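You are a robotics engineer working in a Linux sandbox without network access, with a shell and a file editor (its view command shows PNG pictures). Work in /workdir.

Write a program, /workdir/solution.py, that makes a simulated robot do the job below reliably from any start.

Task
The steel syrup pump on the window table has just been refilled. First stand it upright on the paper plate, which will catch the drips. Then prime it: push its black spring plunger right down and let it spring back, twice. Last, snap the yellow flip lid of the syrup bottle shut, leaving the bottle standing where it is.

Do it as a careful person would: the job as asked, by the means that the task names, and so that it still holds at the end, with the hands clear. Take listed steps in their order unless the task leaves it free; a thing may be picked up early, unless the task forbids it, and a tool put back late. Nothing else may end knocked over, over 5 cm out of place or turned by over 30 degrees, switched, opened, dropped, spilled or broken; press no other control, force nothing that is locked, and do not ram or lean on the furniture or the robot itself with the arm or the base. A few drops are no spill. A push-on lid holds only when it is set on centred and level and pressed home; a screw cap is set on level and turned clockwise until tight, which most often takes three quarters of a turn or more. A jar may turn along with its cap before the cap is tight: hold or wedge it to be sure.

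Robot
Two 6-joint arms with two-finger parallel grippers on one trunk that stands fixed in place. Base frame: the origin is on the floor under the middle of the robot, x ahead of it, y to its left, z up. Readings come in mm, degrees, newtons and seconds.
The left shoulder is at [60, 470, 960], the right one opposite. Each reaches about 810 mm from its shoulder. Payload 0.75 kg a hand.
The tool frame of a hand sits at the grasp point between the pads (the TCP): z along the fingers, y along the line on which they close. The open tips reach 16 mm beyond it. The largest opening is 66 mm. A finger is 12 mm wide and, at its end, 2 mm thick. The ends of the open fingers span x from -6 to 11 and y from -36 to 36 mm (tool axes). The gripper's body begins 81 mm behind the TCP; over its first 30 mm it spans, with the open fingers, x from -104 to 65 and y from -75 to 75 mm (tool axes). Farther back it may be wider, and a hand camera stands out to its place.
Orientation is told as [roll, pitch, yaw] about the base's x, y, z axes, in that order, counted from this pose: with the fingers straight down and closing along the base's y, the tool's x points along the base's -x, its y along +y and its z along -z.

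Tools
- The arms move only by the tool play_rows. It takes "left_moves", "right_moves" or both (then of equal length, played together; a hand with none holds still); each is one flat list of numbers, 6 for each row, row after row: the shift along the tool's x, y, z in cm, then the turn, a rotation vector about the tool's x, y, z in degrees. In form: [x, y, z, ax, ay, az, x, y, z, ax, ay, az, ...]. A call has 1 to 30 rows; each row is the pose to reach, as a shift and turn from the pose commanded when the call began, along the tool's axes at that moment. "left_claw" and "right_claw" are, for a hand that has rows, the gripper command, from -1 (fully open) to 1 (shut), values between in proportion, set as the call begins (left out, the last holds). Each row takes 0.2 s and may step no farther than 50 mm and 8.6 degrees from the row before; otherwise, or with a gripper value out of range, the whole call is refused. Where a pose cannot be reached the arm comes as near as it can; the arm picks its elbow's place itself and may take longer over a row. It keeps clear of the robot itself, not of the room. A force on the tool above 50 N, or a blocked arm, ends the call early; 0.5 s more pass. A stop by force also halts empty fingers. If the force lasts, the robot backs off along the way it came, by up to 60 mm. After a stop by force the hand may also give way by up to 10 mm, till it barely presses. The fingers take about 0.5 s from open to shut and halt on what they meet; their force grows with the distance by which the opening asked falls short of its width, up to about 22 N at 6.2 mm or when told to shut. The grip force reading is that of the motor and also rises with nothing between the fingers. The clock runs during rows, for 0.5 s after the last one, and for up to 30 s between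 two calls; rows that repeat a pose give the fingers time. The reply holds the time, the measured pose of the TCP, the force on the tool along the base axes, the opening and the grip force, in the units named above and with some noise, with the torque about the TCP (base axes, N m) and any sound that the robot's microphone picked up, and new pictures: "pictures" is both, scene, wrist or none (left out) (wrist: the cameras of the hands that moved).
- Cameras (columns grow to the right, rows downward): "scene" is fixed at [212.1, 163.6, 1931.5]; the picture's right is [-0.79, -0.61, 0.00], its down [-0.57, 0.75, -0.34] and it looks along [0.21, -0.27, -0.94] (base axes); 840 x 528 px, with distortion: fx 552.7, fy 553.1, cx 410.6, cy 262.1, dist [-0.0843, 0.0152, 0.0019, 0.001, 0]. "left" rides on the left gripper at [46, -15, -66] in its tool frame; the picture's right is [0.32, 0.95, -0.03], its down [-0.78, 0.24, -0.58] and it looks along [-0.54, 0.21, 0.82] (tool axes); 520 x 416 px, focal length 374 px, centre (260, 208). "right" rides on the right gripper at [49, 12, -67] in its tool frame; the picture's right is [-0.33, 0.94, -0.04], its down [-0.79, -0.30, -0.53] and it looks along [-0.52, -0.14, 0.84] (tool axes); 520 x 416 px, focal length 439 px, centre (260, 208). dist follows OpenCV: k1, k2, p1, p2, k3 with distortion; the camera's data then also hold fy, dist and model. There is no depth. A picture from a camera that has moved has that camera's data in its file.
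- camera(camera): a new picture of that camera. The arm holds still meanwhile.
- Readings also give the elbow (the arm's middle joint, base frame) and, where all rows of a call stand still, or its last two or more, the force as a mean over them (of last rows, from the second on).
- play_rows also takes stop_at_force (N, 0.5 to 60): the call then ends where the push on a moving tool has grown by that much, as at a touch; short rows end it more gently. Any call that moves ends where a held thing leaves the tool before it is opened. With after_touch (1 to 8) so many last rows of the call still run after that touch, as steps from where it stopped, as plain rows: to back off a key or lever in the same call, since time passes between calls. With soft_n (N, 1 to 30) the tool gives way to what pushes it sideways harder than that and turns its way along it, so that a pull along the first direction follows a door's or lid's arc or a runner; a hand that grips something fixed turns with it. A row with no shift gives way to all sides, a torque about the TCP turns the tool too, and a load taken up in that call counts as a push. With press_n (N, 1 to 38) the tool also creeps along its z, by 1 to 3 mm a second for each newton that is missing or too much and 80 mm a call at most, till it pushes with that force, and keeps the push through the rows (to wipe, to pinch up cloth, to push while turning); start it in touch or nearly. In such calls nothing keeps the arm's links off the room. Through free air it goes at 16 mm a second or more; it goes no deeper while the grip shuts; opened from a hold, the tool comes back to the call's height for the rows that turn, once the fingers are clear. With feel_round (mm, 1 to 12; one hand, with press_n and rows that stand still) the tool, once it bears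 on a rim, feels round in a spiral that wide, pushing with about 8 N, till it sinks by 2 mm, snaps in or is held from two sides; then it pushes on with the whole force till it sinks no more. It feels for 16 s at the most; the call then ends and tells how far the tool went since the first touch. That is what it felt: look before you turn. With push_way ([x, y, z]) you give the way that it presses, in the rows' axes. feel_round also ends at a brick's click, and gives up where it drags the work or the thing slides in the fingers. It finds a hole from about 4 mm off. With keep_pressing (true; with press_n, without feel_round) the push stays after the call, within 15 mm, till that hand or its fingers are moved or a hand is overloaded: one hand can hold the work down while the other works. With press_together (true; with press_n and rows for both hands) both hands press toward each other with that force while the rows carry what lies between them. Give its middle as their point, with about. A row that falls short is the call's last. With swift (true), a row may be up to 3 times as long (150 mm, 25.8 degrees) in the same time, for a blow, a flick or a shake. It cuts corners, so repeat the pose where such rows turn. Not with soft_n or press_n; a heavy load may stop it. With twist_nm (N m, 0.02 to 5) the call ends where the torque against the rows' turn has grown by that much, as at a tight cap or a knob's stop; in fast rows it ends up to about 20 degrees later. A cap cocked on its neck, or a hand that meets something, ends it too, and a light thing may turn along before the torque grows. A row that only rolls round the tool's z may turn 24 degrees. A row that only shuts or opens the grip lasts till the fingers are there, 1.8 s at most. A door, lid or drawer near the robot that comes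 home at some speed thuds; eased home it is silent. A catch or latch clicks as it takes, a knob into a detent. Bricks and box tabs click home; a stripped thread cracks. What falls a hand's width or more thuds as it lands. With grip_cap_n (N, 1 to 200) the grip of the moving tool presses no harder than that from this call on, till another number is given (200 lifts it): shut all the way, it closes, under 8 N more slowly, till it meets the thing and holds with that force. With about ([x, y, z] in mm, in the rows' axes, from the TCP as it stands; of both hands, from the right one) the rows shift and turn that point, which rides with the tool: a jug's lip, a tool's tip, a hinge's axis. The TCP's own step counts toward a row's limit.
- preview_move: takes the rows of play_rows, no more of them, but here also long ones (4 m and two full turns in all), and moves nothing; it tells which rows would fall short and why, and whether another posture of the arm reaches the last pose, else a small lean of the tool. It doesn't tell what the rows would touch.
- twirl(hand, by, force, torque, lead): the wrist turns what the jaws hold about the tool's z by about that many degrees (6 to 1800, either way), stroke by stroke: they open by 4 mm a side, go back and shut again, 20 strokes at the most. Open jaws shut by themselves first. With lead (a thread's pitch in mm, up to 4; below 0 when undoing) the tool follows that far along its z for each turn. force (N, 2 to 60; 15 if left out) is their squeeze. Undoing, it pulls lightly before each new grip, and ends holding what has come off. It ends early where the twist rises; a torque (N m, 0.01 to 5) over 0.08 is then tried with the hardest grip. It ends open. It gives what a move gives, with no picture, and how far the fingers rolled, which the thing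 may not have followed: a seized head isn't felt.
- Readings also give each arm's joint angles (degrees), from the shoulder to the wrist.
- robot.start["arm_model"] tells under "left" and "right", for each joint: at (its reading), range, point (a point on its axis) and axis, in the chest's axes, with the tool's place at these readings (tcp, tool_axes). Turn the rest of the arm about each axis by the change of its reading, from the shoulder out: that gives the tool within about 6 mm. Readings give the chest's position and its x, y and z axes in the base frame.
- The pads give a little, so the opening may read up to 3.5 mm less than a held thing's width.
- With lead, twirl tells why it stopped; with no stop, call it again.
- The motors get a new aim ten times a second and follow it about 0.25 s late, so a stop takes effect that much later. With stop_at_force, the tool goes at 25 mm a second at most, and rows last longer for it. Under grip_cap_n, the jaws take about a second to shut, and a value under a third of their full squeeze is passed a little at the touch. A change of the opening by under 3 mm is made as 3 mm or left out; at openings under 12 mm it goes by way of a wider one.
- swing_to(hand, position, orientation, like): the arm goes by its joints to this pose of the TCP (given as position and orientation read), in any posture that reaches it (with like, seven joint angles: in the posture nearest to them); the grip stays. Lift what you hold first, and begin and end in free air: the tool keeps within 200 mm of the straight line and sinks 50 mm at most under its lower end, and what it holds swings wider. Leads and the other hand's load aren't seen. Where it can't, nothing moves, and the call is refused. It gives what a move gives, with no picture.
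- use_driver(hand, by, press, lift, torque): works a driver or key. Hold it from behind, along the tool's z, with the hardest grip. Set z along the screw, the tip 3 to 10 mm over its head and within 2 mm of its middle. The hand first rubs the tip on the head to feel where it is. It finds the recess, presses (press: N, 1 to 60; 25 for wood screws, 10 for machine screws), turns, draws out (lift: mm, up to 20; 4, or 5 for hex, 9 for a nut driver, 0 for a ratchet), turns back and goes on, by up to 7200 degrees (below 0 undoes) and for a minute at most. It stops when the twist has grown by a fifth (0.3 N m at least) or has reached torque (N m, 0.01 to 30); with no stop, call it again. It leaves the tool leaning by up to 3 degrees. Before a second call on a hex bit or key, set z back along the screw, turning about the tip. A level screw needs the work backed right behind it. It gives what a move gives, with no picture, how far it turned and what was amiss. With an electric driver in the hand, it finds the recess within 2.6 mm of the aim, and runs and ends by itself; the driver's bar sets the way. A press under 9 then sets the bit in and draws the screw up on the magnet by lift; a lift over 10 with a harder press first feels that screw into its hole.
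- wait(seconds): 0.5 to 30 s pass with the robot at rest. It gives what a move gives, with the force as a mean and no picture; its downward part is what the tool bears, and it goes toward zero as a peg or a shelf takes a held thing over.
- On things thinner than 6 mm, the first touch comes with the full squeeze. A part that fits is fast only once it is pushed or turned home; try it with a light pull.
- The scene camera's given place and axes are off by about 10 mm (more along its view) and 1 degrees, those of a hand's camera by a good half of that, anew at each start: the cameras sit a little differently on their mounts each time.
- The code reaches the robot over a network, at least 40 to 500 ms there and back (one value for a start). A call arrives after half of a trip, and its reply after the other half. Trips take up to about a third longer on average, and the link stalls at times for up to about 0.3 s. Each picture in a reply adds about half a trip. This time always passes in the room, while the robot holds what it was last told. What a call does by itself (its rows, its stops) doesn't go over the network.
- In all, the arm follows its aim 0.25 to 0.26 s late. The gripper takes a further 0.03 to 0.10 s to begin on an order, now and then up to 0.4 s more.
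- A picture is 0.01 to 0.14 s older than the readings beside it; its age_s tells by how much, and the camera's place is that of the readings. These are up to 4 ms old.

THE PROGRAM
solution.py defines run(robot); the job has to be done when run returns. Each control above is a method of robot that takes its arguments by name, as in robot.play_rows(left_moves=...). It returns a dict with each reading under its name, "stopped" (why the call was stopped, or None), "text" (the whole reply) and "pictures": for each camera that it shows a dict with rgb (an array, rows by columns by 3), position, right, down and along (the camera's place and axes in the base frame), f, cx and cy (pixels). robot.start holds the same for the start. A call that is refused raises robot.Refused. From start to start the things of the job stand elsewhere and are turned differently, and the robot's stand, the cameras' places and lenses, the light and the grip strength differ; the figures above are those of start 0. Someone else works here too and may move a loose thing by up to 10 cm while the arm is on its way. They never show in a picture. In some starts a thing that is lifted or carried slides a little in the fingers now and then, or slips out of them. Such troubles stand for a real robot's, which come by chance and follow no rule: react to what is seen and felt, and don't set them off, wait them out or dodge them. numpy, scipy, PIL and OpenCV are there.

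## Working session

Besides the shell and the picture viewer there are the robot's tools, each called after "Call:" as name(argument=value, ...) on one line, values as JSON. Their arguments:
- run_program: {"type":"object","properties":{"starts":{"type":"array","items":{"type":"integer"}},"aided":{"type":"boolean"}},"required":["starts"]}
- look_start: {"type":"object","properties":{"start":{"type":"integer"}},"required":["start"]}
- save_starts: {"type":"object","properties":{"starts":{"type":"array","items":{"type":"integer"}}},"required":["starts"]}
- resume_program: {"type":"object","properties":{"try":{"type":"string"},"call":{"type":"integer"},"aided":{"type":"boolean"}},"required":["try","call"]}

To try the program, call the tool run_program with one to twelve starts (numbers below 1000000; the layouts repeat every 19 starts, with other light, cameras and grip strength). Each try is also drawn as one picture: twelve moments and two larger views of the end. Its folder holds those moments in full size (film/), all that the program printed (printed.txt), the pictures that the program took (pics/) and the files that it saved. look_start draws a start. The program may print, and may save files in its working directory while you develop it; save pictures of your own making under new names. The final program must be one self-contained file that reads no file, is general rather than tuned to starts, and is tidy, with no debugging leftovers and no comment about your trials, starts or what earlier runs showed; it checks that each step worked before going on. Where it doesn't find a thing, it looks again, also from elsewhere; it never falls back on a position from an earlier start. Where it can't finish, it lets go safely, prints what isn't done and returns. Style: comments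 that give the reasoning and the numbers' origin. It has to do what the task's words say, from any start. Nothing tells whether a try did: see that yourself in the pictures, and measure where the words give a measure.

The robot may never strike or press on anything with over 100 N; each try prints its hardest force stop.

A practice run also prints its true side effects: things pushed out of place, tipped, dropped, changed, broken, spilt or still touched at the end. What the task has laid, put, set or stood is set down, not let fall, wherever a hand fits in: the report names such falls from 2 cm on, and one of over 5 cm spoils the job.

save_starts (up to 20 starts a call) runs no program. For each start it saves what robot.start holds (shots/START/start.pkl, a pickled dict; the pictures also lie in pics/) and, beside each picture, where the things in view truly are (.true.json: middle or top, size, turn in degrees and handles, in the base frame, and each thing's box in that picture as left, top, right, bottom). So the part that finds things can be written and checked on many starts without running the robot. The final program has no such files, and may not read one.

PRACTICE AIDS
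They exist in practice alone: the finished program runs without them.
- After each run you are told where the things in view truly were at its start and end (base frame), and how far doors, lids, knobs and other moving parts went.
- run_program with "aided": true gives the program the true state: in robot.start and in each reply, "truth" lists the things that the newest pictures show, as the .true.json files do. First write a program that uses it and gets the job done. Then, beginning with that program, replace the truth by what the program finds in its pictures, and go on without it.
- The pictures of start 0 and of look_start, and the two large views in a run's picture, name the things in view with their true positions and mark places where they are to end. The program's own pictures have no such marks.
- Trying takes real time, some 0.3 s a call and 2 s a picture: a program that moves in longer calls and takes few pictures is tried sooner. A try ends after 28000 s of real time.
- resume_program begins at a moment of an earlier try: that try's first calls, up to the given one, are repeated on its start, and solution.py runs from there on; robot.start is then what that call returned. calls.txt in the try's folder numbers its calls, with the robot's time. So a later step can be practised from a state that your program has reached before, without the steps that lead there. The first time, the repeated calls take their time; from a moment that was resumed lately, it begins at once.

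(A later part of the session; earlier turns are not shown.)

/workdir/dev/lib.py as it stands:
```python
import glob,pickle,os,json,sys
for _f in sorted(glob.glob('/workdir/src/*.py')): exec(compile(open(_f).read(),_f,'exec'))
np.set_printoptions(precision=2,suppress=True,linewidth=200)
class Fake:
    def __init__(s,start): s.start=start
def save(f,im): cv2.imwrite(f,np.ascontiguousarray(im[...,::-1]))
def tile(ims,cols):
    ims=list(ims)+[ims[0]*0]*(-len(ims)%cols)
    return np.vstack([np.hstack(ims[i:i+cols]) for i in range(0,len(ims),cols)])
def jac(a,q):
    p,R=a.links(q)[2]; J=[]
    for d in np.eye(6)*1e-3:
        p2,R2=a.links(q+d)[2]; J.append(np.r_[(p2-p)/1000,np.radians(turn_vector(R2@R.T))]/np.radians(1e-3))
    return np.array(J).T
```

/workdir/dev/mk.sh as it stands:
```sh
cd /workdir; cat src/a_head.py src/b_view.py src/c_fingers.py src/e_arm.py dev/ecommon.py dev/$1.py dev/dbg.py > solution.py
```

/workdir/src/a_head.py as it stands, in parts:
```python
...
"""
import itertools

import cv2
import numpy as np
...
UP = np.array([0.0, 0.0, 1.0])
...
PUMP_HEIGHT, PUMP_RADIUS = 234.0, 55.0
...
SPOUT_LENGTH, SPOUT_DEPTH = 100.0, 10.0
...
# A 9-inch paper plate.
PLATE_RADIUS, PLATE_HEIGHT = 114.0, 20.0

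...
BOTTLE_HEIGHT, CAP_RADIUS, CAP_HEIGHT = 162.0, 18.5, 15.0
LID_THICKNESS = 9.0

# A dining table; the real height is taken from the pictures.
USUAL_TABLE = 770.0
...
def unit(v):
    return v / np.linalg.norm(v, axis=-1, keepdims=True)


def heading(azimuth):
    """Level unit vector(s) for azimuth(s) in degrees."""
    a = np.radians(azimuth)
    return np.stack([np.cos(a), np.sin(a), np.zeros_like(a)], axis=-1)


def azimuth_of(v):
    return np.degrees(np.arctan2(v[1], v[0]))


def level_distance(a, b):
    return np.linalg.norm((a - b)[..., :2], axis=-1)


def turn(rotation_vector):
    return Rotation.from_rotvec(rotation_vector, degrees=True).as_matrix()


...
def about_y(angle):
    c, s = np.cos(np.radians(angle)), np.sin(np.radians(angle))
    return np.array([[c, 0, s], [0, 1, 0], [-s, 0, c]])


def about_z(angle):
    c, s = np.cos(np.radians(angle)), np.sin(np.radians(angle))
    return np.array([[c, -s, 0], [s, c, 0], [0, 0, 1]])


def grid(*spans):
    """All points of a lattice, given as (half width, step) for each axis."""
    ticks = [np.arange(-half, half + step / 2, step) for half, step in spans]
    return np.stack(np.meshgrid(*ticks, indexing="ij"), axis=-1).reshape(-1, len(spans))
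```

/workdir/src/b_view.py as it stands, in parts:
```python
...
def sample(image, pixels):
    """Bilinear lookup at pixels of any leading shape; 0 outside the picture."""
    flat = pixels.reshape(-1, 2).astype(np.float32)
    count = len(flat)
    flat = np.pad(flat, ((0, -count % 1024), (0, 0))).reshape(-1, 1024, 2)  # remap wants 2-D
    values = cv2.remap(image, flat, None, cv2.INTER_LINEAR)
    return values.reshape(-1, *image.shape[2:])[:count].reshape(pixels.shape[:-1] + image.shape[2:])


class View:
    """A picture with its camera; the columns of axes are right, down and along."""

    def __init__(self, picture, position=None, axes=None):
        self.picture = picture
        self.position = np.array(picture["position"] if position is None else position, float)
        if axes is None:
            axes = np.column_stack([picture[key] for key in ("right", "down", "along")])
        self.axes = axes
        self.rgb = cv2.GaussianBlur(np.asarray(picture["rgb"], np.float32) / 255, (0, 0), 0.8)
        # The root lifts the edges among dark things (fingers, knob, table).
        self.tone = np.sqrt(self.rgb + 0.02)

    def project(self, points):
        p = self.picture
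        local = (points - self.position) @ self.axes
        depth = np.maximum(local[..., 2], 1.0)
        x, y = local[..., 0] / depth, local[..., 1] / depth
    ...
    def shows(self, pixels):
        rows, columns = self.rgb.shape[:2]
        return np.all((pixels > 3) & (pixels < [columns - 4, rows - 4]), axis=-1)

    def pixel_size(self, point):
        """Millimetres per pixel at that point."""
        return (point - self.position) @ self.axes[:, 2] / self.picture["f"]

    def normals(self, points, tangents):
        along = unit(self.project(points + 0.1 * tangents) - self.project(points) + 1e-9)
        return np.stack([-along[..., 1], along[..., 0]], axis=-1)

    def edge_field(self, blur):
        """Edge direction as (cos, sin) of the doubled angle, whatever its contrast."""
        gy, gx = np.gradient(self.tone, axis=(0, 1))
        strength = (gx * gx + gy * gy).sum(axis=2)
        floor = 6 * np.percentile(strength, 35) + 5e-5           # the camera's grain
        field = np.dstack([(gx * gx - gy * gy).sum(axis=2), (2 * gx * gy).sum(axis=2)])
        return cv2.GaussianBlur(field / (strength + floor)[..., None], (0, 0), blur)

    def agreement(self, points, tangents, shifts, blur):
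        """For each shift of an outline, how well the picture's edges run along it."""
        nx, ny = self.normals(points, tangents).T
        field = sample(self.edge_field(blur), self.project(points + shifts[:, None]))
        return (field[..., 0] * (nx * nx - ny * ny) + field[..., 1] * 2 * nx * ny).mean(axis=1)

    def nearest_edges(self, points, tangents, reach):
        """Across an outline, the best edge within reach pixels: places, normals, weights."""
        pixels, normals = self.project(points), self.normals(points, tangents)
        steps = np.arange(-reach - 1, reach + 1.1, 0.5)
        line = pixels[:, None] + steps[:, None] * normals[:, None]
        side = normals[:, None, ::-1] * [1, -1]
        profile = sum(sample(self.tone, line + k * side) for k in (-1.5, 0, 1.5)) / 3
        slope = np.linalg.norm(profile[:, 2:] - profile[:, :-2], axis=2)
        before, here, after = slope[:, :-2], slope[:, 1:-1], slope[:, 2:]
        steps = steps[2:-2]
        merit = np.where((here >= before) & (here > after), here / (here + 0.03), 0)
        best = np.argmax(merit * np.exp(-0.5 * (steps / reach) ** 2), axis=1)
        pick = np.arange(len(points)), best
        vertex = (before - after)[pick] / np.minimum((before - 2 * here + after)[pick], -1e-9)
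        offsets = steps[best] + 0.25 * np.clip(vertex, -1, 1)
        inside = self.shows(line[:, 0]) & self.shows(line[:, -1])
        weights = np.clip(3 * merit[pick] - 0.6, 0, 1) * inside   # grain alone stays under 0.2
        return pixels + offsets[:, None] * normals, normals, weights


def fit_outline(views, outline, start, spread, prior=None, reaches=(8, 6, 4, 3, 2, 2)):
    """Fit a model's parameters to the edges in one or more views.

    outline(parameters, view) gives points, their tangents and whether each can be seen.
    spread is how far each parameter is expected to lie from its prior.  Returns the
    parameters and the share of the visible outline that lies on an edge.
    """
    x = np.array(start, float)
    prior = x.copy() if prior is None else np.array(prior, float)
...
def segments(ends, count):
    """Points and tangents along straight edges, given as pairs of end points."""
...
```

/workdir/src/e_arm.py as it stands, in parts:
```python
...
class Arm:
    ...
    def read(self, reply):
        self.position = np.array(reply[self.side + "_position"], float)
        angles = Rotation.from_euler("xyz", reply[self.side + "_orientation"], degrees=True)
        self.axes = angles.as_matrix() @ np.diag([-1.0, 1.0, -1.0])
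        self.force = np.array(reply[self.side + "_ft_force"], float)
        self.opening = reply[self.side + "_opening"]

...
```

View /tmp/a.png

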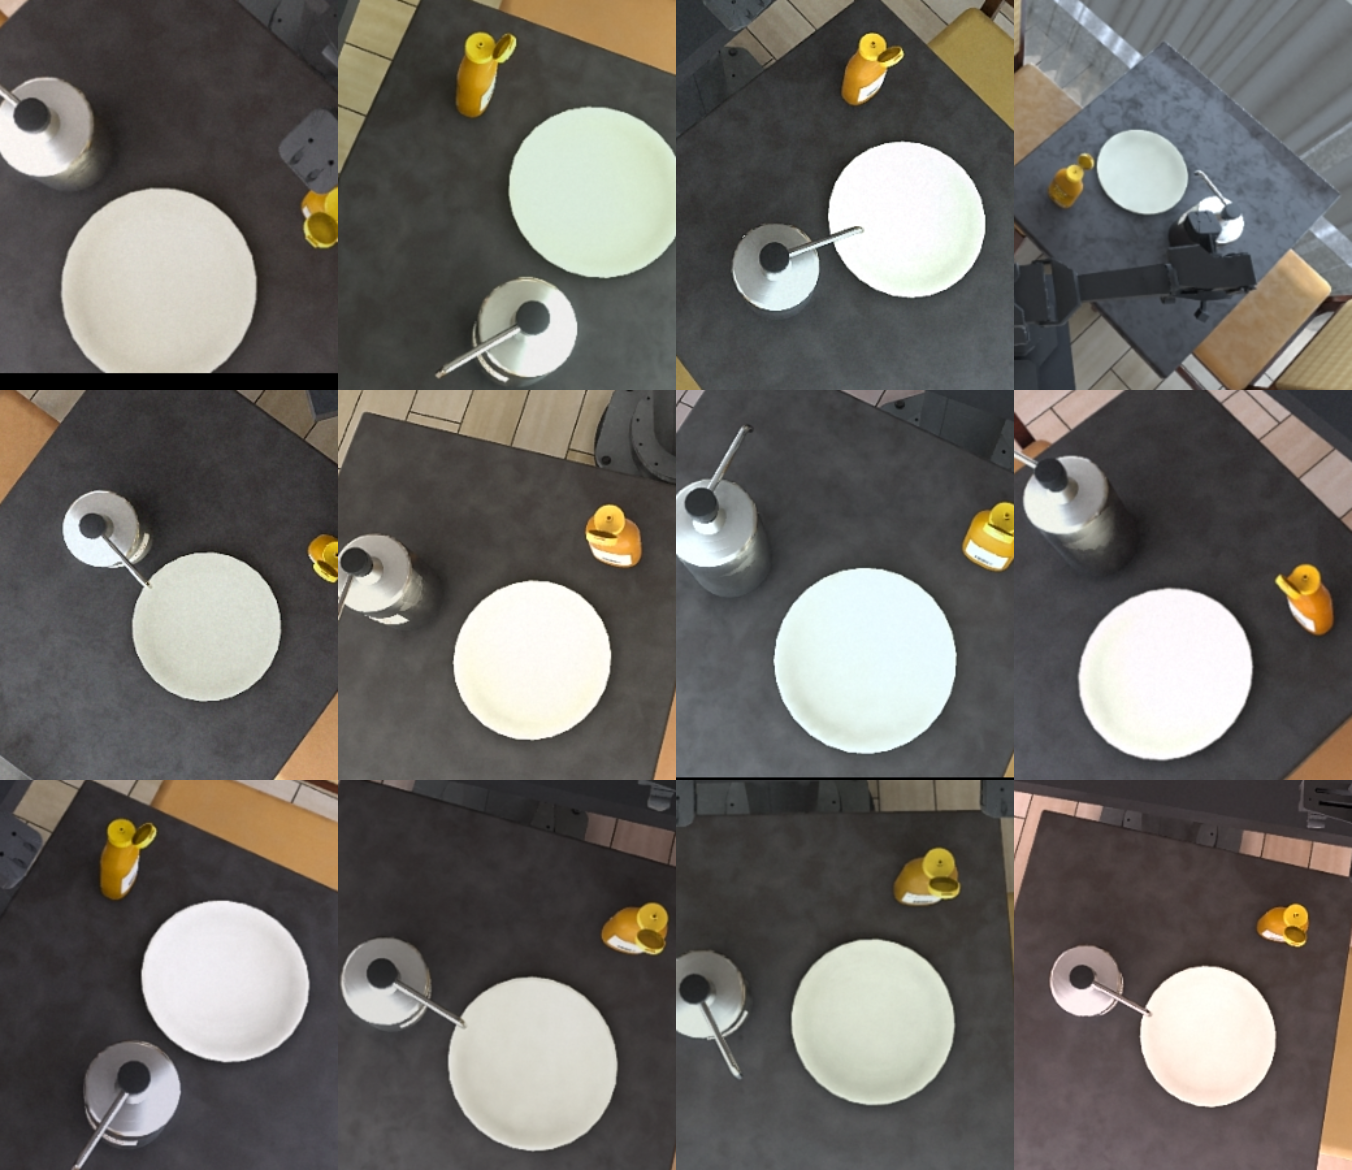

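View /tmp/b.png

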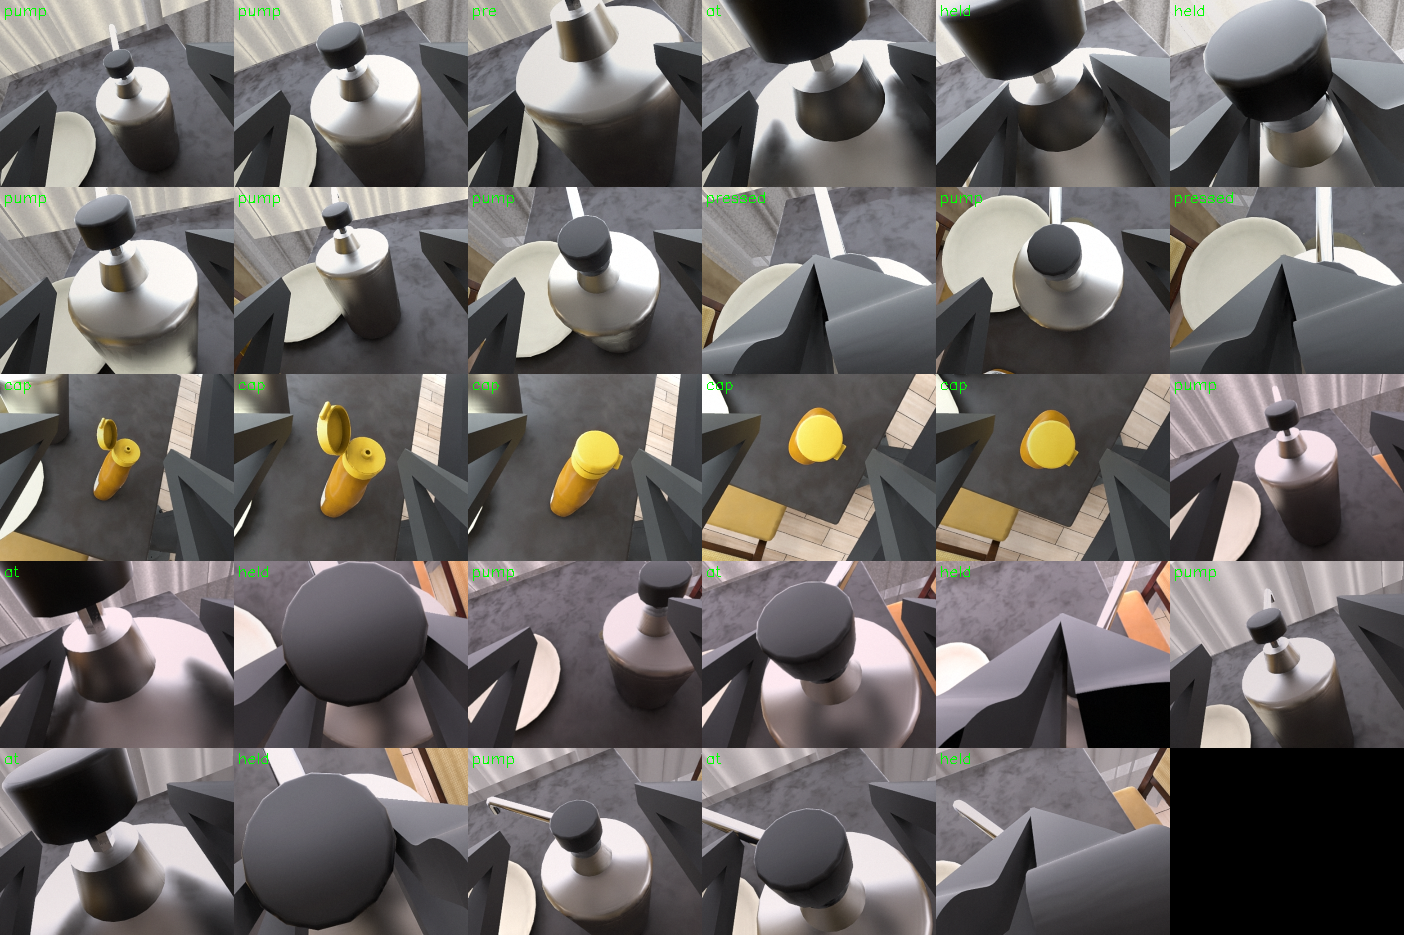

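```bash
cd /workdir && python3 - <<'E'
s=open('src/b_view.py').read()
s=s.replace('''        self.tone = np.sqrt(self.rgb + 0.02)
''','''        self.tone = np.sqrt(self.rgb + 0.02)
        self.grey = self.tone.min(axis=2)
        self.yellow = self.rgb[..., :2].min(axis=2) - self.rgb[..., 2]
        self.free = np.pad(np.ones(np.subtract(self.grey.shape, 8), np.float32), 4)
        self.edges = edge_field(self.tone)
''')
s=s.replace('''        rows, columns = self.rgb.shape[:2]
        return np.all((pixels > 3) & (pixels < [columns - 4, rows - 4]), axis=-1)
''','''        return sample(self.free, pixels) > 0.5

    def blank(self, corners):
        """Leave out the part of the picture that a convex body hides."""
        cv2.fillConvexPoly(self.free, cv2.convexHull(self.project(corners).astype(np.int32)), 0)

    def values(self, image, points, shifts):
        """The image's values at the points, one row for each shift of them."""
        return sample(image, self.project(points + shifts[:, None]))
''')
a=s.index('    def edge_field(self, blur):'); b=s.index('    def nearest_edges')
s=s[:a]+'''    def agreement(self, points, tangents, shifts, blur):
        """For each shift of an outline, how well the picture's edges run along it."""
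        nx, ny = self.normals(points, tangents).T
        field = self.values(cv2.GaussianBlur(self.edges, (0, 0), blur), points, shifts)
        return (field[..., 0] * (nx * nx - ny * ny) + field[..., 1] * 2 * nx * ny).mean(axis=1)

'''+s[b:]
s=s.replace('''class View:''','''def edge_field(image):
    """Edge direction as (cos, sin) of the doubled angle, whatever the edge's contrast."""
    gy, gx = np.gradient(image, axis=(0, 1))
    strength = (gx * gx + gy * gy).sum(axis=2)
    floor = 6 * np.percentile(strength, 35) + 5e-5           # the camera's grain
    field = np.dstack([(gx * gx - gy * gy).sum(axis=2), (2 * gx * gy).sum(axis=2)])
    return field / (strength + floor)[..., None]


class View:''')
open('src/b_view.py','w').write(s)
E
cat > src/d_things.py <<'E'
# ---------------------------------------------------------------- finding the things

Pump = namedtuple("Pump", "top spout lean")        # knob's top, spout's azimuth, degrees off upright
Bottle = namedtuple("Bottle", "cap size hinge angle")   # cap's top, scale, hinge's azimuth, lid's angle

# The pump's radius against the depth below the top of its knob.
PUMP_PROFILE = np.array([(0, 18), (20, 18), (20.1, 4.5), (33.9, 4.5), (34, 14), (58, 19),
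                         (70, 50), (77, 55), (PUMP_HEIGHT, 55)]).T


def ring(radius, height, count):
    """Points and tangents of a level circle round the origin."""
    azimuths = np.arange(count) * 360 / count
    return radius * heading(azimuths) + height * UP, heading(azimuths + 90)


def flanks(upper, lower, eye, count):
    """The two straight outlines of a cone between (radius, height) ends, as seen from eye."""
    slope = (upper[0] - lower[0]) / (upper[1] - lower[1])
    width = (upper[0] + slope * (eye[2] - upper[1])) / max(np.hypot(eye[0], eye[1]), 1)
    half = np.degrees(np.arccos(np.clip(width, -1, 1)))
    return segments([[radius * heading(azimuth_of(eye) + side) + height * UP
                      for radius, height in (upper, lower)] for side in (-half, half)], count)


def joined(parts):
    return tuple(np.concatenate(column) for column in zip(*parts))


def rays(points, eye):
    """Samples of the first 10 cm from each point toward the eye, to see what hides it."""
    return points[:, None] + np.geomspace(2, 100, 22)[:, None] * unit(eye - points)[:, None]


def best_places(shifts, scores, apart, count=3):
    """The best few shifts that lie apart from each other."""
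    for _ in range(count):
        best = shifts[scores.argmax()]
        yield best
        scores = np.where(np.linalg.norm(shifts - best, axis=1) < apart, -np.inf, scores)


def search_lattice(view, near, reach, doubt):
    """Shifts to try, and the blur in pixels that bridges the gaps between them."""
    size = view.pixel_size(near)
    step = max(1.5 * size, reach / 80, 3.0)
    heights = (0, 1) if size > 1 else (2 * doubt, 2 * doubt)     # from afar, height hardly shows
    return grid((reach, step), (reach, step), heights), float(np.clip(step / size / 2, 1, 5))


def find_plate(view, near, reach, doubt):
    """The middle of the plate's rim, within reach of near; doubt is that of its height."""
    points, tangents = ring(PLATE_RADIUS, 0, 96)
    shifts = grid((reach, 8), (reach, 8), (0, 1))
    inner, middle, outer = (view.values(view.grey, near + points[::4] * scale, shifts)
                            for scale in (0.7, 0.92, 1.08))
    scores = np.clip(np.minimum(inner, middle) - outer, 0, 0.15).mean(axis=1) / 0.15
    centre, quality = fit_outline([view], lambda x, _: (x + points, tangents, True),
                                  near + shifts[scores.argmax()], [30, 30, doubt])
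    dbg("plate", centre, quality, scores.max())
    # A third of the rim is enough: the arm and the pump may hide the rest.
    return centre if min(quality, scores.max()) > 0.35 else None


def pump_outline(x, view):
    """x holds the top of the knob and the pump's lean about the base's x and y."""
    axes = turn([x[3], x[4], 0])
    eye = (view.position - x[:3]) @ axes
    points, tangents = joined([
        ring(17.7, -0.8, 28), ring(17.7, -19.5, 28), ring(14, -34, 20), ring(19, -58, 28),
        ring(53, -73, 56), flanks((18, -2), (18, -18), eye, 4),
        flanks((14.4, -36), (18.6, -56), eye, 5), flanks((55, -80), (55, -150), eye, 6)])
    path = rays(points, eye)
    inside = level_distance(path, 0) < np.interp(-path[..., 2], *PUMP_PROFILE, left=0) - 1
    return x[:3] + points @ axes.T, tangents @ axes.T, ~inside.any(axis=1)


def find_pump(view, near, reach, doubt):
    """The pump, by its outline and by its black knob over a bright shoulder."""
    points, tangents, seen = pump_outline(np.r_[near, 0, 0], view)
    shifts, blur = search_lattice(view, near, reach, doubt)
    knob = view.values(view.grey, near + ring(10, -8, 6)[0], shifts).max(axis=1)
    shoulder = np.median(view.values(view.grey, near + ring(42, -67, 12)[0], shifts), axis=1)
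    contrast = np.clip(shoulder - knob, 0, 0.25)
    shifts, contrast = shifts[contrast > 0.08], contrast[contrast > 0.08]
    if not len(shifts):
        return None
    scores = contrast + view.agreement(points[seen][::2], tangents[seen][::2], shifts, blur)
    x, quality = max((fit_outline([view], pump_outline, np.r_[near + shift, 0, 0], [30, 30, doubt, 3, 3],
                                  np.r_[near + shift * [1, 1, 0], 0, 0], narrowing(3 * blur))
                      for shift in best_places(shifts, scores, 10)), key=lambda fit: fit[1])
    dbg("pump", x, quality)
    if quality < 0.4:
        return None
    sides = segments([[(25, side, -SPOUT_DEPTH), (SPOUT_LENGTH - 8, side, -SPOUT_DEPTH)]
                      for side in (-3, 3)], 12)
    spout = max(range(-180, 180, 4), key=lambda azimuth: view.agreement(
        *(part @ about_z(azimuth).T for part in sides), x[None, :3], blur))
    return Pump(x[:3], spout, np.hypot(x[3], x[4]))


def bottle_outline(x, view):
    """x holds the cap's top, the scale, the hinge's azimuth, the lid's angle and the lean."""
    axes = turn([x[6], x[7], 0]) @ about_z(x[4])
    eye = (view.position - x[:3]) @ axes / x[3]
    swing = about_y(x[5])
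    cap = joined([ring(CAP_RADIUS, 0, 32), ring(CAP_RADIUS, -CAP_HEIGHT, 20),
                  flanks((CAP_RADIUS, -1), (CAP_RADIUS, 1 - CAP_HEIGHT), eye, 3)])
    lid = joined([ring(CAP_RADIUS, 1, 28), ring(CAP_RADIUS - 0.5, LID_THICKNESS, 28)])
    points, tangents = joined([cap, (HINGE + (lid[0] - HINGE) @ swing.T, lid[1] @ swing.T)])

    def in_disc(path, low, high):
        return (level_distance(path, 0) < CAP_RADIUS - 0.7) & (path[..., 2] > low) & (path[..., 2] < high)

    path = rays(points, eye)
    inside = in_disc(path, -CAP_HEIGHT, 0) | in_disc(HINGE + (path - HINGE) @ swing, 1, LID_THICKNESS)
    return x[:3] + x[3] * points @ axes.T, tangents @ axes.T, ~inside.any(axis=1)


def fit_bottle(views, start, doubt, first_reach):
    prior = np.r_[start[:3], 1, start[4:6], 0, 0]
    return fit_outline(views, bottle_outline, start, [30, 30, doubt, 0.05, 20, 20, 2, 2],
                       prior, narrowing(first_reach))


def find_bottle(view, near, reach, doubt):
    """The bottle, by its bright yellow cap, and the way that its lid stands."""
    points, tangents = ring(CAP_RADIUS, 0, 24)
    shifts, blur = search_lattice(view, near, reach, doubt)
    strong = (view.yellow > 0.35 * view.rgb.max(axis=2) + 0.02).astype(np.float32)
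    shifts = shifts[view.values(strong, near + 0.6 * points[::3], shifts).mean(axis=1) > 0.8]
    # A chair's seat may be as yellow, but it is far larger.
    shifts = shifts[view.values(strong, near + 4 * points, shifts).mean(axis=1) < 0.45]
    if not len(shifts):
        return None
    scores = (view.values(view.yellow, near + 0.6 * points[::3], shifts).mean(axis=1)
              + view.agreement(near + points, tangents, shifts, blur))

    def lid_score(x):
        outline, along, seen = bottle_outline(x, view)
        middle = outline[-56:].mean(axis=0)
        filled = view.values(strong, (outline[-56:] - middle) * 0.7, middle[None]).mean()
        return 0.5 * filled + view.agreement(outline[seen], along[seen], np.zeros((1, 3)), blur)[0]

    fits = []
    for shift in best_places(shifts, scores, 10):
        starts = [np.r_[near + shift, 1, hinge, angle, 0, 0]
                  for hinge in range(-180, 180, 12) for angle in (3, 25, 55, 85, 110, 130, 148)]
        starts.sort(key=lid_score, reverse=True)
        fits += [fit_bottle([view], start, doubt, 3 * blur) for start in starts[:3]]
    x, quality = max(fits, key=lambda fit: fit[1])
    dbg("bottle", x, quality)
    return Bottle(x[:3], *x[3:6]) if quality > 0.45 else None


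E
python3 - <<'E'
s=open('/workdir/src/a_head.py').read()
s=s.replace("import itertools\n","import itertools\nfrom collections import namedtuple\n").replace("LID_THICKNESS = 9.0\n","LID_THICKNESS = 9.0\nHINGE = np.array([CAP_RADIUS, 0.0, 1.0])      # from the middle of the cap's top\n")
open('/workdir/src/a_head.py','w').write(s)
s=open('/workdir/src/b_view.py').read()
s=s.replace('''def fit_outline(views, outline, start, spread, prior=None, reaches=(8, 6, 4, 3, 2, 2)):''','''def narrowing(first):
    """Search widths in pixels for the rounds of a fit."""
    return np.round(np.geomspace(first, 2, 6)).tolist() + [2]


def fit_outline(views, outline, start, spread, prior=None, reaches=narrowing(8)):''')
s=s.replace('''        field = self.values(cv2.GaussianBlur(self.edges, (0, 0), blur), points, shifts)
''','''        if blur not in self.edges:
            self.edges[blur] = cv2.GaussianBlur(edge_field(self.tone), (0, 0), blur)
        field = self.values(self.edges[blur], points, shifts)
''').replace("self.edges = edge_field(self.tone)","self.edges = {}")
s=s.replace("nx, ny = self.normals(points, tangents).T","nx, ny = self.normals(points + shifts.mean(axis=0), tangents).T")
s=s.replace("(0, -count % 1024)","(0, 1024 - count % 1024)")
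open('/workdir/src/b_view.py','w').write(s)
E
cat >> dev/lib.py <<'E'
DBG=[]
def dbg(*a): DBG.append(a)
def wrap(a): return (a+180)%360-180
def draw(v,outs,c=None,half=None,size=300):
    im=v.picture['rgb']
    if c is None: o=np.zeros(2); k=size/im.shape[1]; im=cv2.resize(im,None,fx=k,fy=k,interpolation=cv2.INTER_AREA if k<1 else cv2.INTER_CUBIC)
    else:
        h=int(half/v.pixel_size(c)); o=v.project(c).astype(int)-h; k=size/2/h
        im=cv2.resize(np.pad(im,((900,900),(900,900),(0,0)))[o[1]+900:o[1]+900+2*h,o[0]+900:o[0]+900+2*h],(size,size),interpolation=cv2.INTER_CUBIC)
    im=np.ascontiguousarray(im)
    for P in outs:
        for p in (v.project(P)-o+.5)*k-.5: cv2.circle(im,tuple(np.round(np.clip(p,-9999,9999)).astype(int).tolist()),1,(255,0,0),-1)
    return im
E
cat > dev/v1.py <<'E'
exec(open('/workdir/dev/lib.py').read())
import time
S=[int(a) for a in sys.argv[1:]] or sorted(int(s) for s in os.listdir('shots'))
ims=[];E=[]
for s in S:
    st=pickle.load(open(f'shots/{s}/start.pkl','rb')); T={}
    for f in glob.glob(f'shots/{s}/pics/*.true.json'): T.update({t['name']:t for t in json.load(open(f))['things']})
    v=View(st['pictures']['scene']); t0=time.time(); DBG.clear()
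    mid=v.position+v.axes[:,2]*(790-v.position[2])/v.axes[2,2]
    pl=find_plate(v,mid,700,15)
    pu=find_pump(v,pl+214*UP,420,5); bo=find_bottle(v,pl+142*UP,420,8)
    Q={d[0]:d[2] for d in DBG}; X={d[0]:d[1] for d in DBG}
    e0=pl-T['paper plate']['centre']-10*UP
    try:
        e1=pu.top-T['maple syrup pump']['centre']-134*UP-e0; sp=wrap(pu.spout-T['maple syrup pump']['yaw']+90)
        b=T['cane syrup bottle']; l=T['cane syrup bottle flip lid']
        e2=bo.cap-np.r_[b['centre'][:2],b['foot_top_z'][1]]-e0; h=wrap(bo.hinge-azimuth_of(l['axis'])+90); an=bo.angle-l['now']
    except Exception as ex: print(s,'FAIL',ex,Q); continue
    row=np.r_[e0,e1,sp,pu.lean,e2,h,an,Q['plate'],Q['pump'],Q['bottle'],time.time()-t0]; E.append(row)
    bad=np.abs(e1).max()>20 or abs(sp)>10 or np.abs(e2).max()>22 or abs(h)>20 or abs(an)>25
    if bad or len(S)<13:
        print(s,row.round(1)); o=bottle_outline(X['bottle'],v); ims.append(draw(v,[o[0][o[2]]],bo.cap,70,220)); o=pump_outline(X['pump'],v); ims.append(draw(v,[o[0][o[2]]],pu.top-40*UP,110,220))
E=np.array(E); print('mean',E.mean(0),'\nstd',E.std(0),'\nmin',E.min(0),'\nmax',E.max(0))
if ims: save('/tmp/a.png',tile(ims[:24],6))
E
python3 dev/v1.py $(seq 0 37)
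```

```text
0 [ -36.4  -14.6   23.6    2.5    8.8    0.2    0.     1.5    7.9    2.4   -0.1  121.8 -105.3    1.     0.8    1.     1. ]
1 [   0.8   15.2   37.1    2.5    4.4   -1.9    3.     0.9    4.9   -5.9   -3.3  -14.7 -136.8    1.     0.8    1.     1. ]
2 [ 27.3  -9.5  49.6  -4.    6.6  -1.   -2.    1.5   3.8  -4.4   2.2 -74.1 -67.4   1.    0.8   0.9   1.1]
3 [  -4.7  -20.9   22.    -0.1    8.8   -1.2   -2.     1.4    4.4   -4.    -9.7  -53.5 -112.2    1.     0.9    0.9    1.1]
4 [  6.8   2.4  50.1   0.8   2.6  -3.4   0.    1.5   3.5   1.7 -12.  -49.9 -85.4   1.    0.8   0.8   1.2]
5 [ -0.9  -8.5  28.1   0.9   8.1  -1.3   1.    0.2  10.9  -4.6   5.1 -45.7 -69.1   1.    0.8   0.9   1.1]
7 [ 17.1 -14.8  42.    1.8   8.   -1.9   2.    1.7   7.1  -6.3   4.3 -32.1 -92.3   1.    0.9   1.    1.1]
8 [  3.5  -7.3  35.4  -1.1   6.5  -1.5  -1.    0.9   2.    1.5 -12.7 -50.7 -91.8   1.    0.9   1.    1.1]
9 [-14.7 -13.6  28.6   5.6   7.3  -2.2   0.    0.7  11.3  -6.5  -3.7 -40.2 -85.9   1.    0.8   0.9   1. ]
10 FAIL 'cane syrup bottle' {'plate': np.float64(1.0), 'pump': np.float64(0.760227559407552), 'bottle': np.float64(1.0)}
11 [   0.9   -1.2   35.4    3.9    7.4   -1.2   -1.     1.8    1.8   -5.2  -15.    14.8 -103.9    1.     0.9    1.     1. ]
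12 [  -2.6    2.    19.3    4.6    6.    -1.2    0.     1.1    5.4   -4.    -4.7   -8.5 -101.1    1.     0.9    1.     1. ]
13 [ 14.6  -0.8  25.7   3.9   7.5  -2.   -1.    2.6   1.6  -5.9 -13.2  31.4 -82.    1.    0.8   0.9   1. ]
14 [ -20.4    7.1   18.     3.8    4.1   -2.    -1.     0.9   10.9   -6.8    1.7   26.  -139.7    1.     0.9    0.9    1.1]
15 [  -2.3    3.4   30.8   -3.2    5.8   -2.1   -1.     1.3    6.6   -4.1    5.2  -60.2 -104.9    1.     0.9    1.     1.1]
16 [  -8.9  -23.4   46.3    2.1   10.9   -1.1   -1.     2.7    7.2   -2.6    5.6  -65.1 -104.     1.     0.8    1.     1.1]
17 [-11.2   3.9  28.5   2.9   7.8  -1.8  -2.    1.8  10.   -1.6   1.4  -2.3 -79.6   1.    0.9   0.9   1.1]
18 [ 10.7  -8.5  31.9  -0.9  10.7  -1.    2.    2.6  10.    2.4   6.5  -2.1 -96.    1.    0.9   0.9   1.1]
19 [  -0.3    3.9   16.2    2.3    8.8   -1.8    0.     2.8    8.9   -0.    -0.    23.4 -108.1    1.     0.8    0.9    1.1]
20 [ -14.3  -13.6   14.6    4.3    8.3   -1.6    3.     0.5    7.2   -3.7   -3.8  -52.5 -100.3    1.     0.8    1.     1.1]
21 [  9.8 -14.6  28.1   3.5   5.7  -2.5   2.    0.7   6.3 -11.3   2.5 -54.6 -75.8   1.    0.8   0.9   1.2]
22 [ -5.3  -1.   33.6   1.7   5.4  -3.   -2.    0.7   3.1  -1.3 -10.7 -50.4 -91.9   1.    0.9   0.9   1.2]
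23 [ -14.3  -13.7   34.     3.7    7.2   -2.2    0.     0.8    6.4   -2.8  -10.4  -29.5 -120.6    1.     0.9    0.9    1.1]
24 [   5.    -5.3   37.2   -1.6    8.9   -2.1   -3.     2.    10.    -0.9    5.2  -13.1 -106.     1.     0.8    0.9    1.1]
25 [  -6.4    1.    21.     3.3    5.7   -1.6    0.     1.1    5.7   -5.1   -1.8  -47.9 -112.2    1.     0.9    1.     1. ]
26 [  -5.1    7.    22.1    0.8    7.4   -1.3   -2.     2.     1.7    0.8    3.9  136.2 -108.     1.     0.8    0.9    1.1]
27 [  8.2   3.4  17.5  -0.6   3.8  -3.   -1.    0.6   3.5  -1.6 -12.1 -41.6 -91.6   1.    0.9   0.9   1.1]
28 [  2.9 -20.9  28.3  -0.5   9.8  -1.2   0.    1.1   7.2   1.   -4.4 -64.8 -79.    1.    0.9   1.    1.1]
29 [  -7.6  -12.    37.9    7.3    2.3   -1.4    0.     2.4   -1.4   -5.1   -5.7   14.4 -101.8    1.     0.9    1.     1. ]
30 [  38.9   13.5   16.    -3.8    7.8   -1.8   -1.     2.2   -0.5   -4.1  -15.2   26.7 -103.1    1.     0.9    1.     1.1]
31 [  15.2   -5.8   25.5   -2.7   10.5   -1.6    0.     3.2   40.3   -6.6   -6.   121.1 -120.9    1.     0.9    1.     1. ]
32 FAIL 'cane syrup bottle' {'plate': np.float64(1.0), 'pump': np.float64(0.9290780141843972), 'bottle': np.float64(1.0)}
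33 [  21.3   10.9   29.8   -3.3    5.4   -2.6   -1.     0.9    5.7   -5.     1.2  -38.3 -100.5    1.     0.9    0.9    1.1]
34 [-15.8  -9.1  41.6   4.2   5.6  -0.7   3.    0.3   6.3  -7.    5.2 -64.2 -94.    1.    0.9   1.    1.1]
35 [   4.9  -13.7   21.9   -0.6    8.7   -1.9   -1.     1.6    9.    -4.3    5.1  -30.3 -101.5    1.     0.9    0.9    1. ]
36 [ -3.4 -17.9  21.3   4.1   9.1  -1.6   2.    1.8   7.8  -3.8   1.5 -31.9 -78.9   1.    0.8   0.9   1.1]
37 [ 16.6   9.6  33.6   1.1   7.6  -1.5   2.    1.3  10.5   4.    7.4  51.4 -87.3   1.    0.8   0.9   1. ]
mean [  0.86  -4.8   29.42   1.36   7.08  -1.74  -0.08   1.43   6.99  -3.15  -2.32 -12.48 -95.6    1.     0.86   0.94   1.08] 
std [14.06 10.14  9.26  2.78  2.1   0.68  1.55  0.75  6.49  3.26  6.83 52.66 22.52  0.    0.06  0.04  0.06] 
min [ -36.38  -23.36   14.6    -4.      2.28   -3.36   -3.      0.2    -1.36  -11.34  -15.17  -74.1  -139.66    0.99    0.76    0.84    0.98] 
max [ 38.89  15.25  50.13   7.32  10.9    0.18   3.     3.16  40.35   4.01   7.37 136.18  -2.69   1.     0.95   1.     1.23]
```

```bash
cd /workdir && cat > dev/v2.py <<'E'
exec(open('/workdir/dev/lib.py').read())
ims=[]
def one(v,cap):
    r,g,b=np.moveaxis(v.rgb,2,0); hue=(g-b)/np.maximum(r-b,.02)
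    h0=np.median(v.values(hue,ring(11,0,12)[0],cap[None]))
    strong=(v.yellow > 0.35 * v.rgb.max(axis=2) + 0.02)
    m=np.clip((hue-h0+.2)/.2,0,1)*strong*0.8+0.2*strong
    ims.append(draw(v,[],cap,65,150)); ims.append(draw(View(dict(v.picture,rgb=np.dstack([(m*255).astype(np.uint8)]*3)),v.position,v.axes),[],cap,65,150))
for s in range(0,76,3):
    st=pickle.load(open(f'shots/{s}/start.pkl','rb'))
    v=View(st['pictures']['scene'])
    mid=v.position+v.axes[:,2]*(790-v.position[2])/v.axes[2,2]
    pl=find_plate(v,mid,700,15); bo=find_bottle(v,pl+142*UP,420,8)
    if bo: one(v,bo.cap)
for n,k,o in pickle.load(open(f'runs/007_start0/log.pkl','rb')):
    if n=='note' and k['tag']=='cap':
        b=k['truth']['cane syrup bottle']; one(View(k['picture'],k['position'],k['axes']),np.r_[b['centre'][:2],b['foot_top_z'][1]])
save('/tmp/a.png',tile(ims,8))
E
python3 dev/v2.py
```

```text
(no output)
```

View /tmp/a.png

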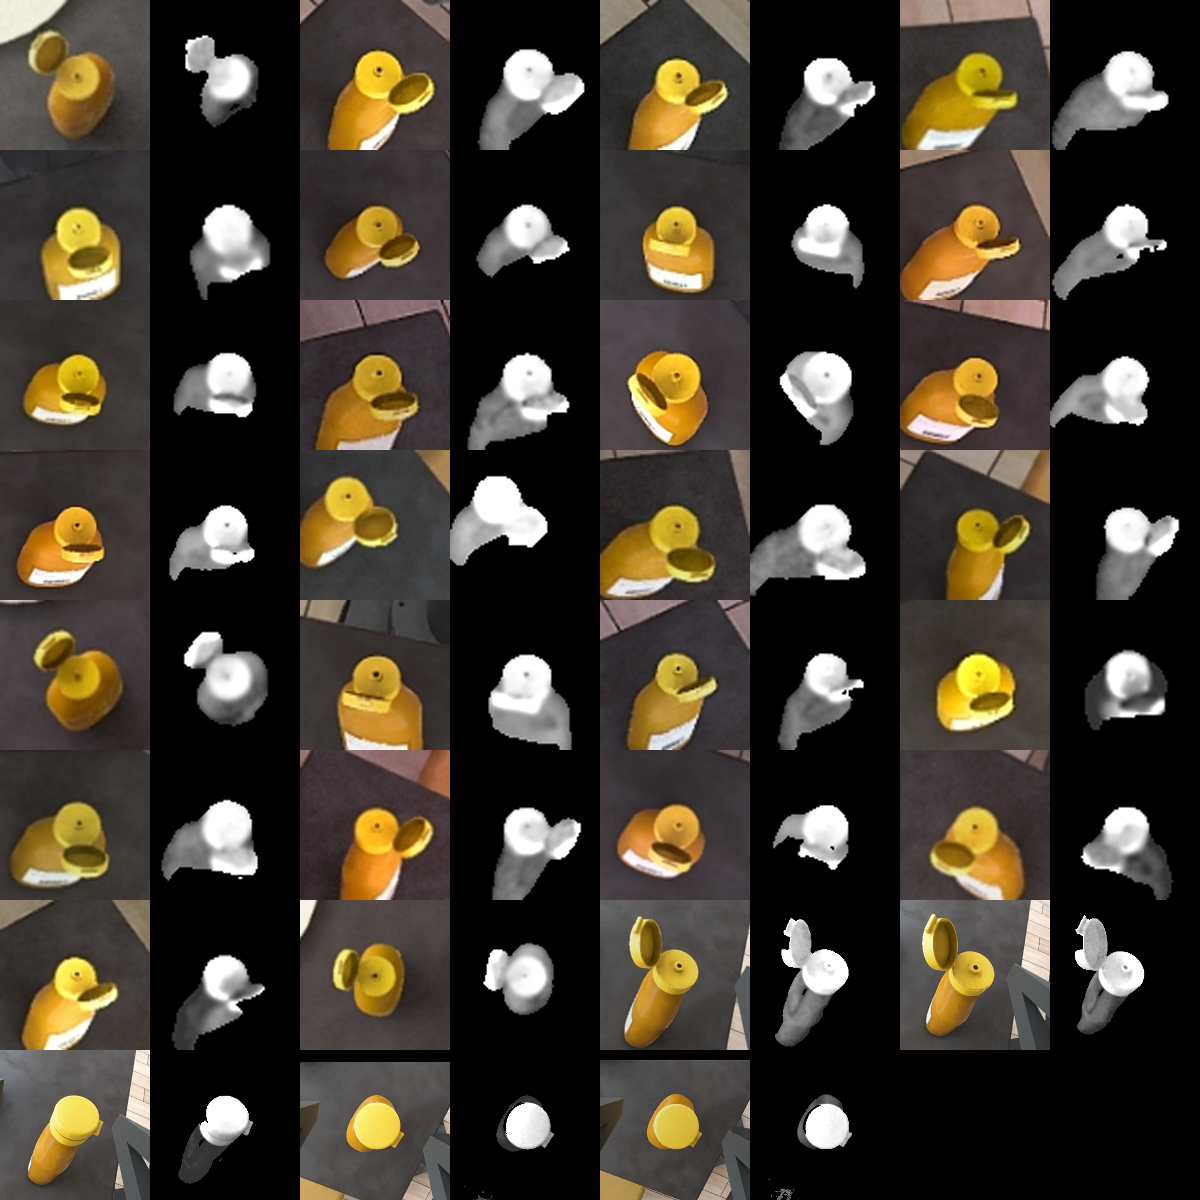

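```bash
cd /workdir && python3 - <<'E'
s=open('src/d_things.py').read()
a=s.index('def find_bottle')
s=s[:a]+'''def find_bottle(view, near, reach, doubt):
    """The bottle, by its bright yellow cap, and the way that its lid stands."""
    points, tangents = ring(CAP_RADIUS, 0, 24)
    middle = near + 0.6 * points[::3]
    shifts, blur = search_lattice(view, near, reach, doubt)
    red, green, blue = np.moveaxis(view.rgb, 2, 0)
    yellow = np.minimum(red, green) - blue
    strong = (yellow > 0.27 * view.rgb.max(axis=2) + 0.02).astype(np.float32)
    shifts = shifts[view.values(strong, middle, shifts).mean(axis=1) > 0.8]
    # A chair's seat may be as yellow, but it is far larger.
    shifts = shifts[view.values(strong, near + 4 * points, shifts).mean(axis=1) < 0.5]
    if not len(shifts):
        return None
    scores = (view.values(yellow, middle, shifts).mean(axis=1)
              + view.agreement(near + points, tangents, shifts, blur))
    # The lid has the cap's hue; the amber body lies about 0.15 further toward red.
    hue = (green - blue) / np.maximum(red - blue, 0.02)
    hue -= np.median(view.values(hue, middle, shifts[[scores.argmax()]]))
    capness = np.where(strong, np.clip(1.5 + 20 * hue, -1, 1), -1) * view.free

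    def merit(x):
        """The model should cover what has the cap's hue, and its outline follow edges."""
        outline, along, seen = bottle_outline(x, view)
        covered = view.covered_by(outline[:-56]) | view.covered_by(outline[-56:])
        area = capness[covered].sum() * view.pixel_size(near) ** 2 / (np.pi * CAP_RADIUS ** 2)
        return 0.5 * area + view.agreement(outline[seen], along[seen], np.zeros((1, 3)), blur)[0]

    starts = [np.r_[near + shift, 1, hinge, angle, 0, 0] for shift in best_places(shifts, scores, 10, 2)
              for hinge in range(-180, 180, 12) for angle in (3, 25, 55, 85, 110, 130, 148)]
    starts.sort(key=merit, reverse=True)
    x, quality = max((fit_bottle([view], start, doubt, 3 * blur) for start in starts[:6]),
                     key=lambda fit: merit(fit[0]))
    dbg("bottle", x, quality, merit(x))
    return Bottle(x[:3], *x[3:6]) if quality > 0.45 and merit(x) > 0.5 else None


'''
open('src/d_things.py','w').write(s)
s=open('src/b_view.py').read()
s=s.replace("        self.yellow = self.rgb[..., :2].min(axis=2) - self.rgb[..., 2]\n","")
a=s.index('    def blank('); b=s.index('    def values(')
s=s[:a]+'''    def covered_by(self, corners):
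        """The pixels that a convex body covers."""
        hull = cv2.convexHull(np.round(self.project(corners) * 8).astype(np.int32))
        return cv2.fillConvexPoly(np.zeros(self.grey.shape, np.uint8), hull, 1, shift=3) > 0

'''+s[b:]
open('src/b_view.py','w').write(s)
s=open('src/a_head.py').read().replace("PLATE_RADIUS, PLATE_HEIGHT = 114.0","PLATE_RADIUS, PLATE_HEIGHT = 117.5")
open('src/a_head.py','w').write(s)
s=open('dev/v1.py').read().replace("time.time()-t0]","DBG[-1][3],time.time()-t0]")
open('dev/v1.py','w').write(s)
E
python3 dev/v1.py
```

```text
0 [ -27.6  -20.3   -7.4    1.1    2.6    0.9    0.     2.7    2.3    4.8    0.4   83.8 -120.6    1.     0.8    0.9    1.     1. ]
1 [   3.    14.     6.8    1.    -0.8    1.5    3.     2.    -1.5   -3.7   -2.5   -5.9 -136.8    1.     0.8    1.     1.1    1. ]
2 [ 31.    1.1  17.9  -6.3   1.4  -0.    2.    3.2  -2.1   0.7   2.4 -77.2 -75.3   1.    0.8   0.9   1.1   1. ]
5 [ -4.4  -1.5  -0.7   1.3   1.4   1.8   1.    0.5   3.6  -1.8   5.7 -44.2 -66.4   1.    0.9   0.9   1.1   0.9]
6 [ -0.    2.8  -2.4  -2.2  -0.9   1.7   0.    0.9  -2.    1.2  -2.3 -52.  -84.2   1.    0.9   1.    1.1   0.9]
10 FAIL 'cane syrup bottle' {'plate': np.float64(1.0), 'pump': np.float64(0.816215063396253), 'bottle': np.float64(0.9354838709677419)}
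12 [  -6.6    1.8  -12.5    2.7    0.9    1.2    0.     2.2    1.6   -1.3   -4.1  -15.7 -120.     1.     0.9    1.     1.1    0.9]
16 [  -3.7  -20.3   15.7    0.9    2.5    1.4   -1.     2.8    1.3    0.6    6.2  -74.1 -101.4    1.     0.8    1.     0.7    0.9]
17 [-15.2   2.2  -1.    1.2   2.4   2.4   2.    2.8   2.7   1.6   2.1  -3.2 -77.    1.    0.9   0.9   1.1   0.9]
18 [  7.7 -13.6   0.5  -2.3   4.6   1.7  -2.    3.5   2.1   4.    7.3  20.8 -76.6   1.    0.9   0.9   1.1   0.9]
19 [  -1.1   -0.9  -16.1    0.5    1.8    1.9    0.     3.1    2.2    0.7    0.2   41.5 -105.     1.     0.9    1.     1.     0.9]
25 [  -4.2    3.7   -9.5    1.4    0.2    2.5    0.     1.4   -0.4   -0.4   -1.2  -55.7 -108.8    1.     0.9    1.     0.9    0.9]
26 [   7.    -1.9   -7.5   -0.3    0.7    1.3   -2.     2.3   -3.1    2.4    4.6  142.7 -108.     1.     0.9    0.9    1.     0.9]
28 [  4.5 -13.   -1.1  -2.8   3.2   1.7   0.    1.1   0.1   4.4  -4.  -54.5 -82.3   1.    0.9   1.    1.2   0.9]
30 [  40.1    8.6  -16.5   -5.5    0.7    1.6   -1.     3.1   -6.7   -1.   -15.1  -19.4 -103.6    1.     0.9    0.9    1.2    0.9]
31 [  21.2  -12.8   -8.2   -5.3    5.     1.4    0.     3.9   -1.     3.7   -3.8   56.7 -135.3    1.     0.9    1.     0.9    1. ]
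32 FAIL 'cane syrup bottle' {'plate': np.float64(1.0), 'pump': np.float64(0.935251798561151), 'bottle': np.float64(0.8583666922032148)}
37 [ 16.2  -0.8   2.2  -0.8   4.4   1.4  -2.    3.9   4.3   6.    7.9  41.5 -88.8   1.    0.9   0.9   0.9   0.8]
43 [  6.1  25.2   6.5   3.9  -3.5   1.5   1.    0.7   2.3  -6.7   5.9 -24.4 -79.2   1.    0.9   1.    1.1   0.9]
44 [  0.5  -4.2 -14.7  -1.1   3.1   1.9   0.    0.4   3.    4.7  -2.1 -39.2 -88.9   1.    0.9   1.    1.2   0.9]
47 [ -6.2  -5.4 -12.3  -1.    1.3   1.2   0.    0.4  -1.2   1.9  -4.1 -36.5 -88.7   1.    0.9   1.    1.1   0.8]
48 FAIL 'cane syrup bottle' {'plate': np.float64(1.0), 'pump': np.float64(0.9097014533148872), 'bottle': np.float64(0.855050431921127)}
49 [ 11.9   6.6  -0.2  -2.1  -0.3   0.8  -1.    2.   -7.1   0.3 -15.6  -9.9 -81.    1.    0.8   0.8   1.2   0.8]
51 [ -7.3 -12.1   1.   -1.2   4.5   1.8  -1.    4.1  -5.2   2.7 -14.1   6.2 -76.9   1.    0.9   0.9   1.2   0.9]
52 [  21.7   13.8    6.    -2.8   -2.4    0.8   -1.     1.5   -3.2   -5.9    2.   -35.3 -104.2    1.     0.8    0.8    1.2    0.8]
53 [  9.2  -4.8  17.6  -1.   -1.1   1.7  -1.    2.5  -1.8  -5.4   5.  -74.  -70.6   1.    0.8   0.9   1.    0.8]
54 [ -0.1 -10.5  -4.8   1.4  -0.5   2.3  -1.    0.2   1.6  -6.5   5.5 -38.1 -72.8   1.    0.9   0.9   1.    0.9]
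56 [-31.5   1.5  21.7   0.8   2.4   1.9  -2.    3.8   5.5   5.5   7.8  40.3 -71.6   1.    0.9   0.9   1.    0.8]
57 [ -25.8   16.5  -22.4   -1.8   -0.3    1.3    0.     1.5    4.6    2.9    0.6  -37.5 -104.2    1.     0.9    1.     0.7    0.9]
58 [  16.8    9.     1.9   -5.8    1.     1.2   -1.     1.2   -1.9    1.2   -3.6  -53.1 -100.8    1.     0.9    1.     1.2    0.8]
66 [-14.6  15.7  -4.5   6.1  -1.9   1.8   0.    1.5  -0.3  -3.8  -2.8 -25.1 -90.1   1.    0.8   0.9   1.2   0.8]
69 [   7.3   -4.5   12.9   -0.3    3.9    0.8    0.     4.    -0.8    0.8   -4.3   38.  -101.4    1.     0.9    1.     1.1    0.9]
72 [  29.3    9.1    7.1   -6.7   -0.8    1.8   -1.     1.8    1.5   -7.3    5.7  -42.5 -100.2    1.     0.9    0.8    0.8    0.8]
73 [-17.3 -10.4 -10.7   2.6   3.1   2.4  -1.    0.7   4.1  -0.9   5.5 -51.6 -65.3   1.    0.8   0.9   1.    0.8]
86 [-20.6   2.9  -4.4   3.8  -2.2   0.2   4.    2.2  -0.8  -3.1  -6.4 104.  -63.5   1.    0.9   0.9   1.1   0.8]
105 FAIL 'cane syrup bottle' {'plate': np.float64(1.0), 'pump': np.float64(0.9010155326441714), 'bottle': np.float64(0.9369500201681386)}
124 FAIL 'cane syrup bottle' {'plate': np.float64(1.0), 'pump': np.float64(0.9287674053996599), 'bottle': np.float64(0.946236559139785)}
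143 FAIL 'cane syrup bottle' {'plate': np.float64(1.0), 'pump': np.float64(0.9284880128625321), 'bottle': np.float64(0.9787234042553191)}
mean [  1.04  -0.1    0.44  -0.25   0.64   1.6   -0.05   1.9   -0.45   0.34  -2.01  -3.67 -40.67   1.     0.88   0.93   1.12   0.89] 
std [14.83 10.64 11.19  3.05  2.08  0.51  1.47  1.01  3.    3.4   6.89 35.15 46.9   0.    0.05  0.05  0.14  0.05] 
min [ -31.49  -20.6   -22.42   -8.76   -4.61   -0.04   -3.      0.18   -7.07   -7.27  -15.64  -77.17 -136.79    0.98    0.76    0.78    0.73    0.78] 
max [ 40.13  25.2   32.09   6.13   5.03   2.48   4.     4.06   5.53  10.55   7.93 142.65  18.14   1.     0.95   1.     1.39   1.01]
```

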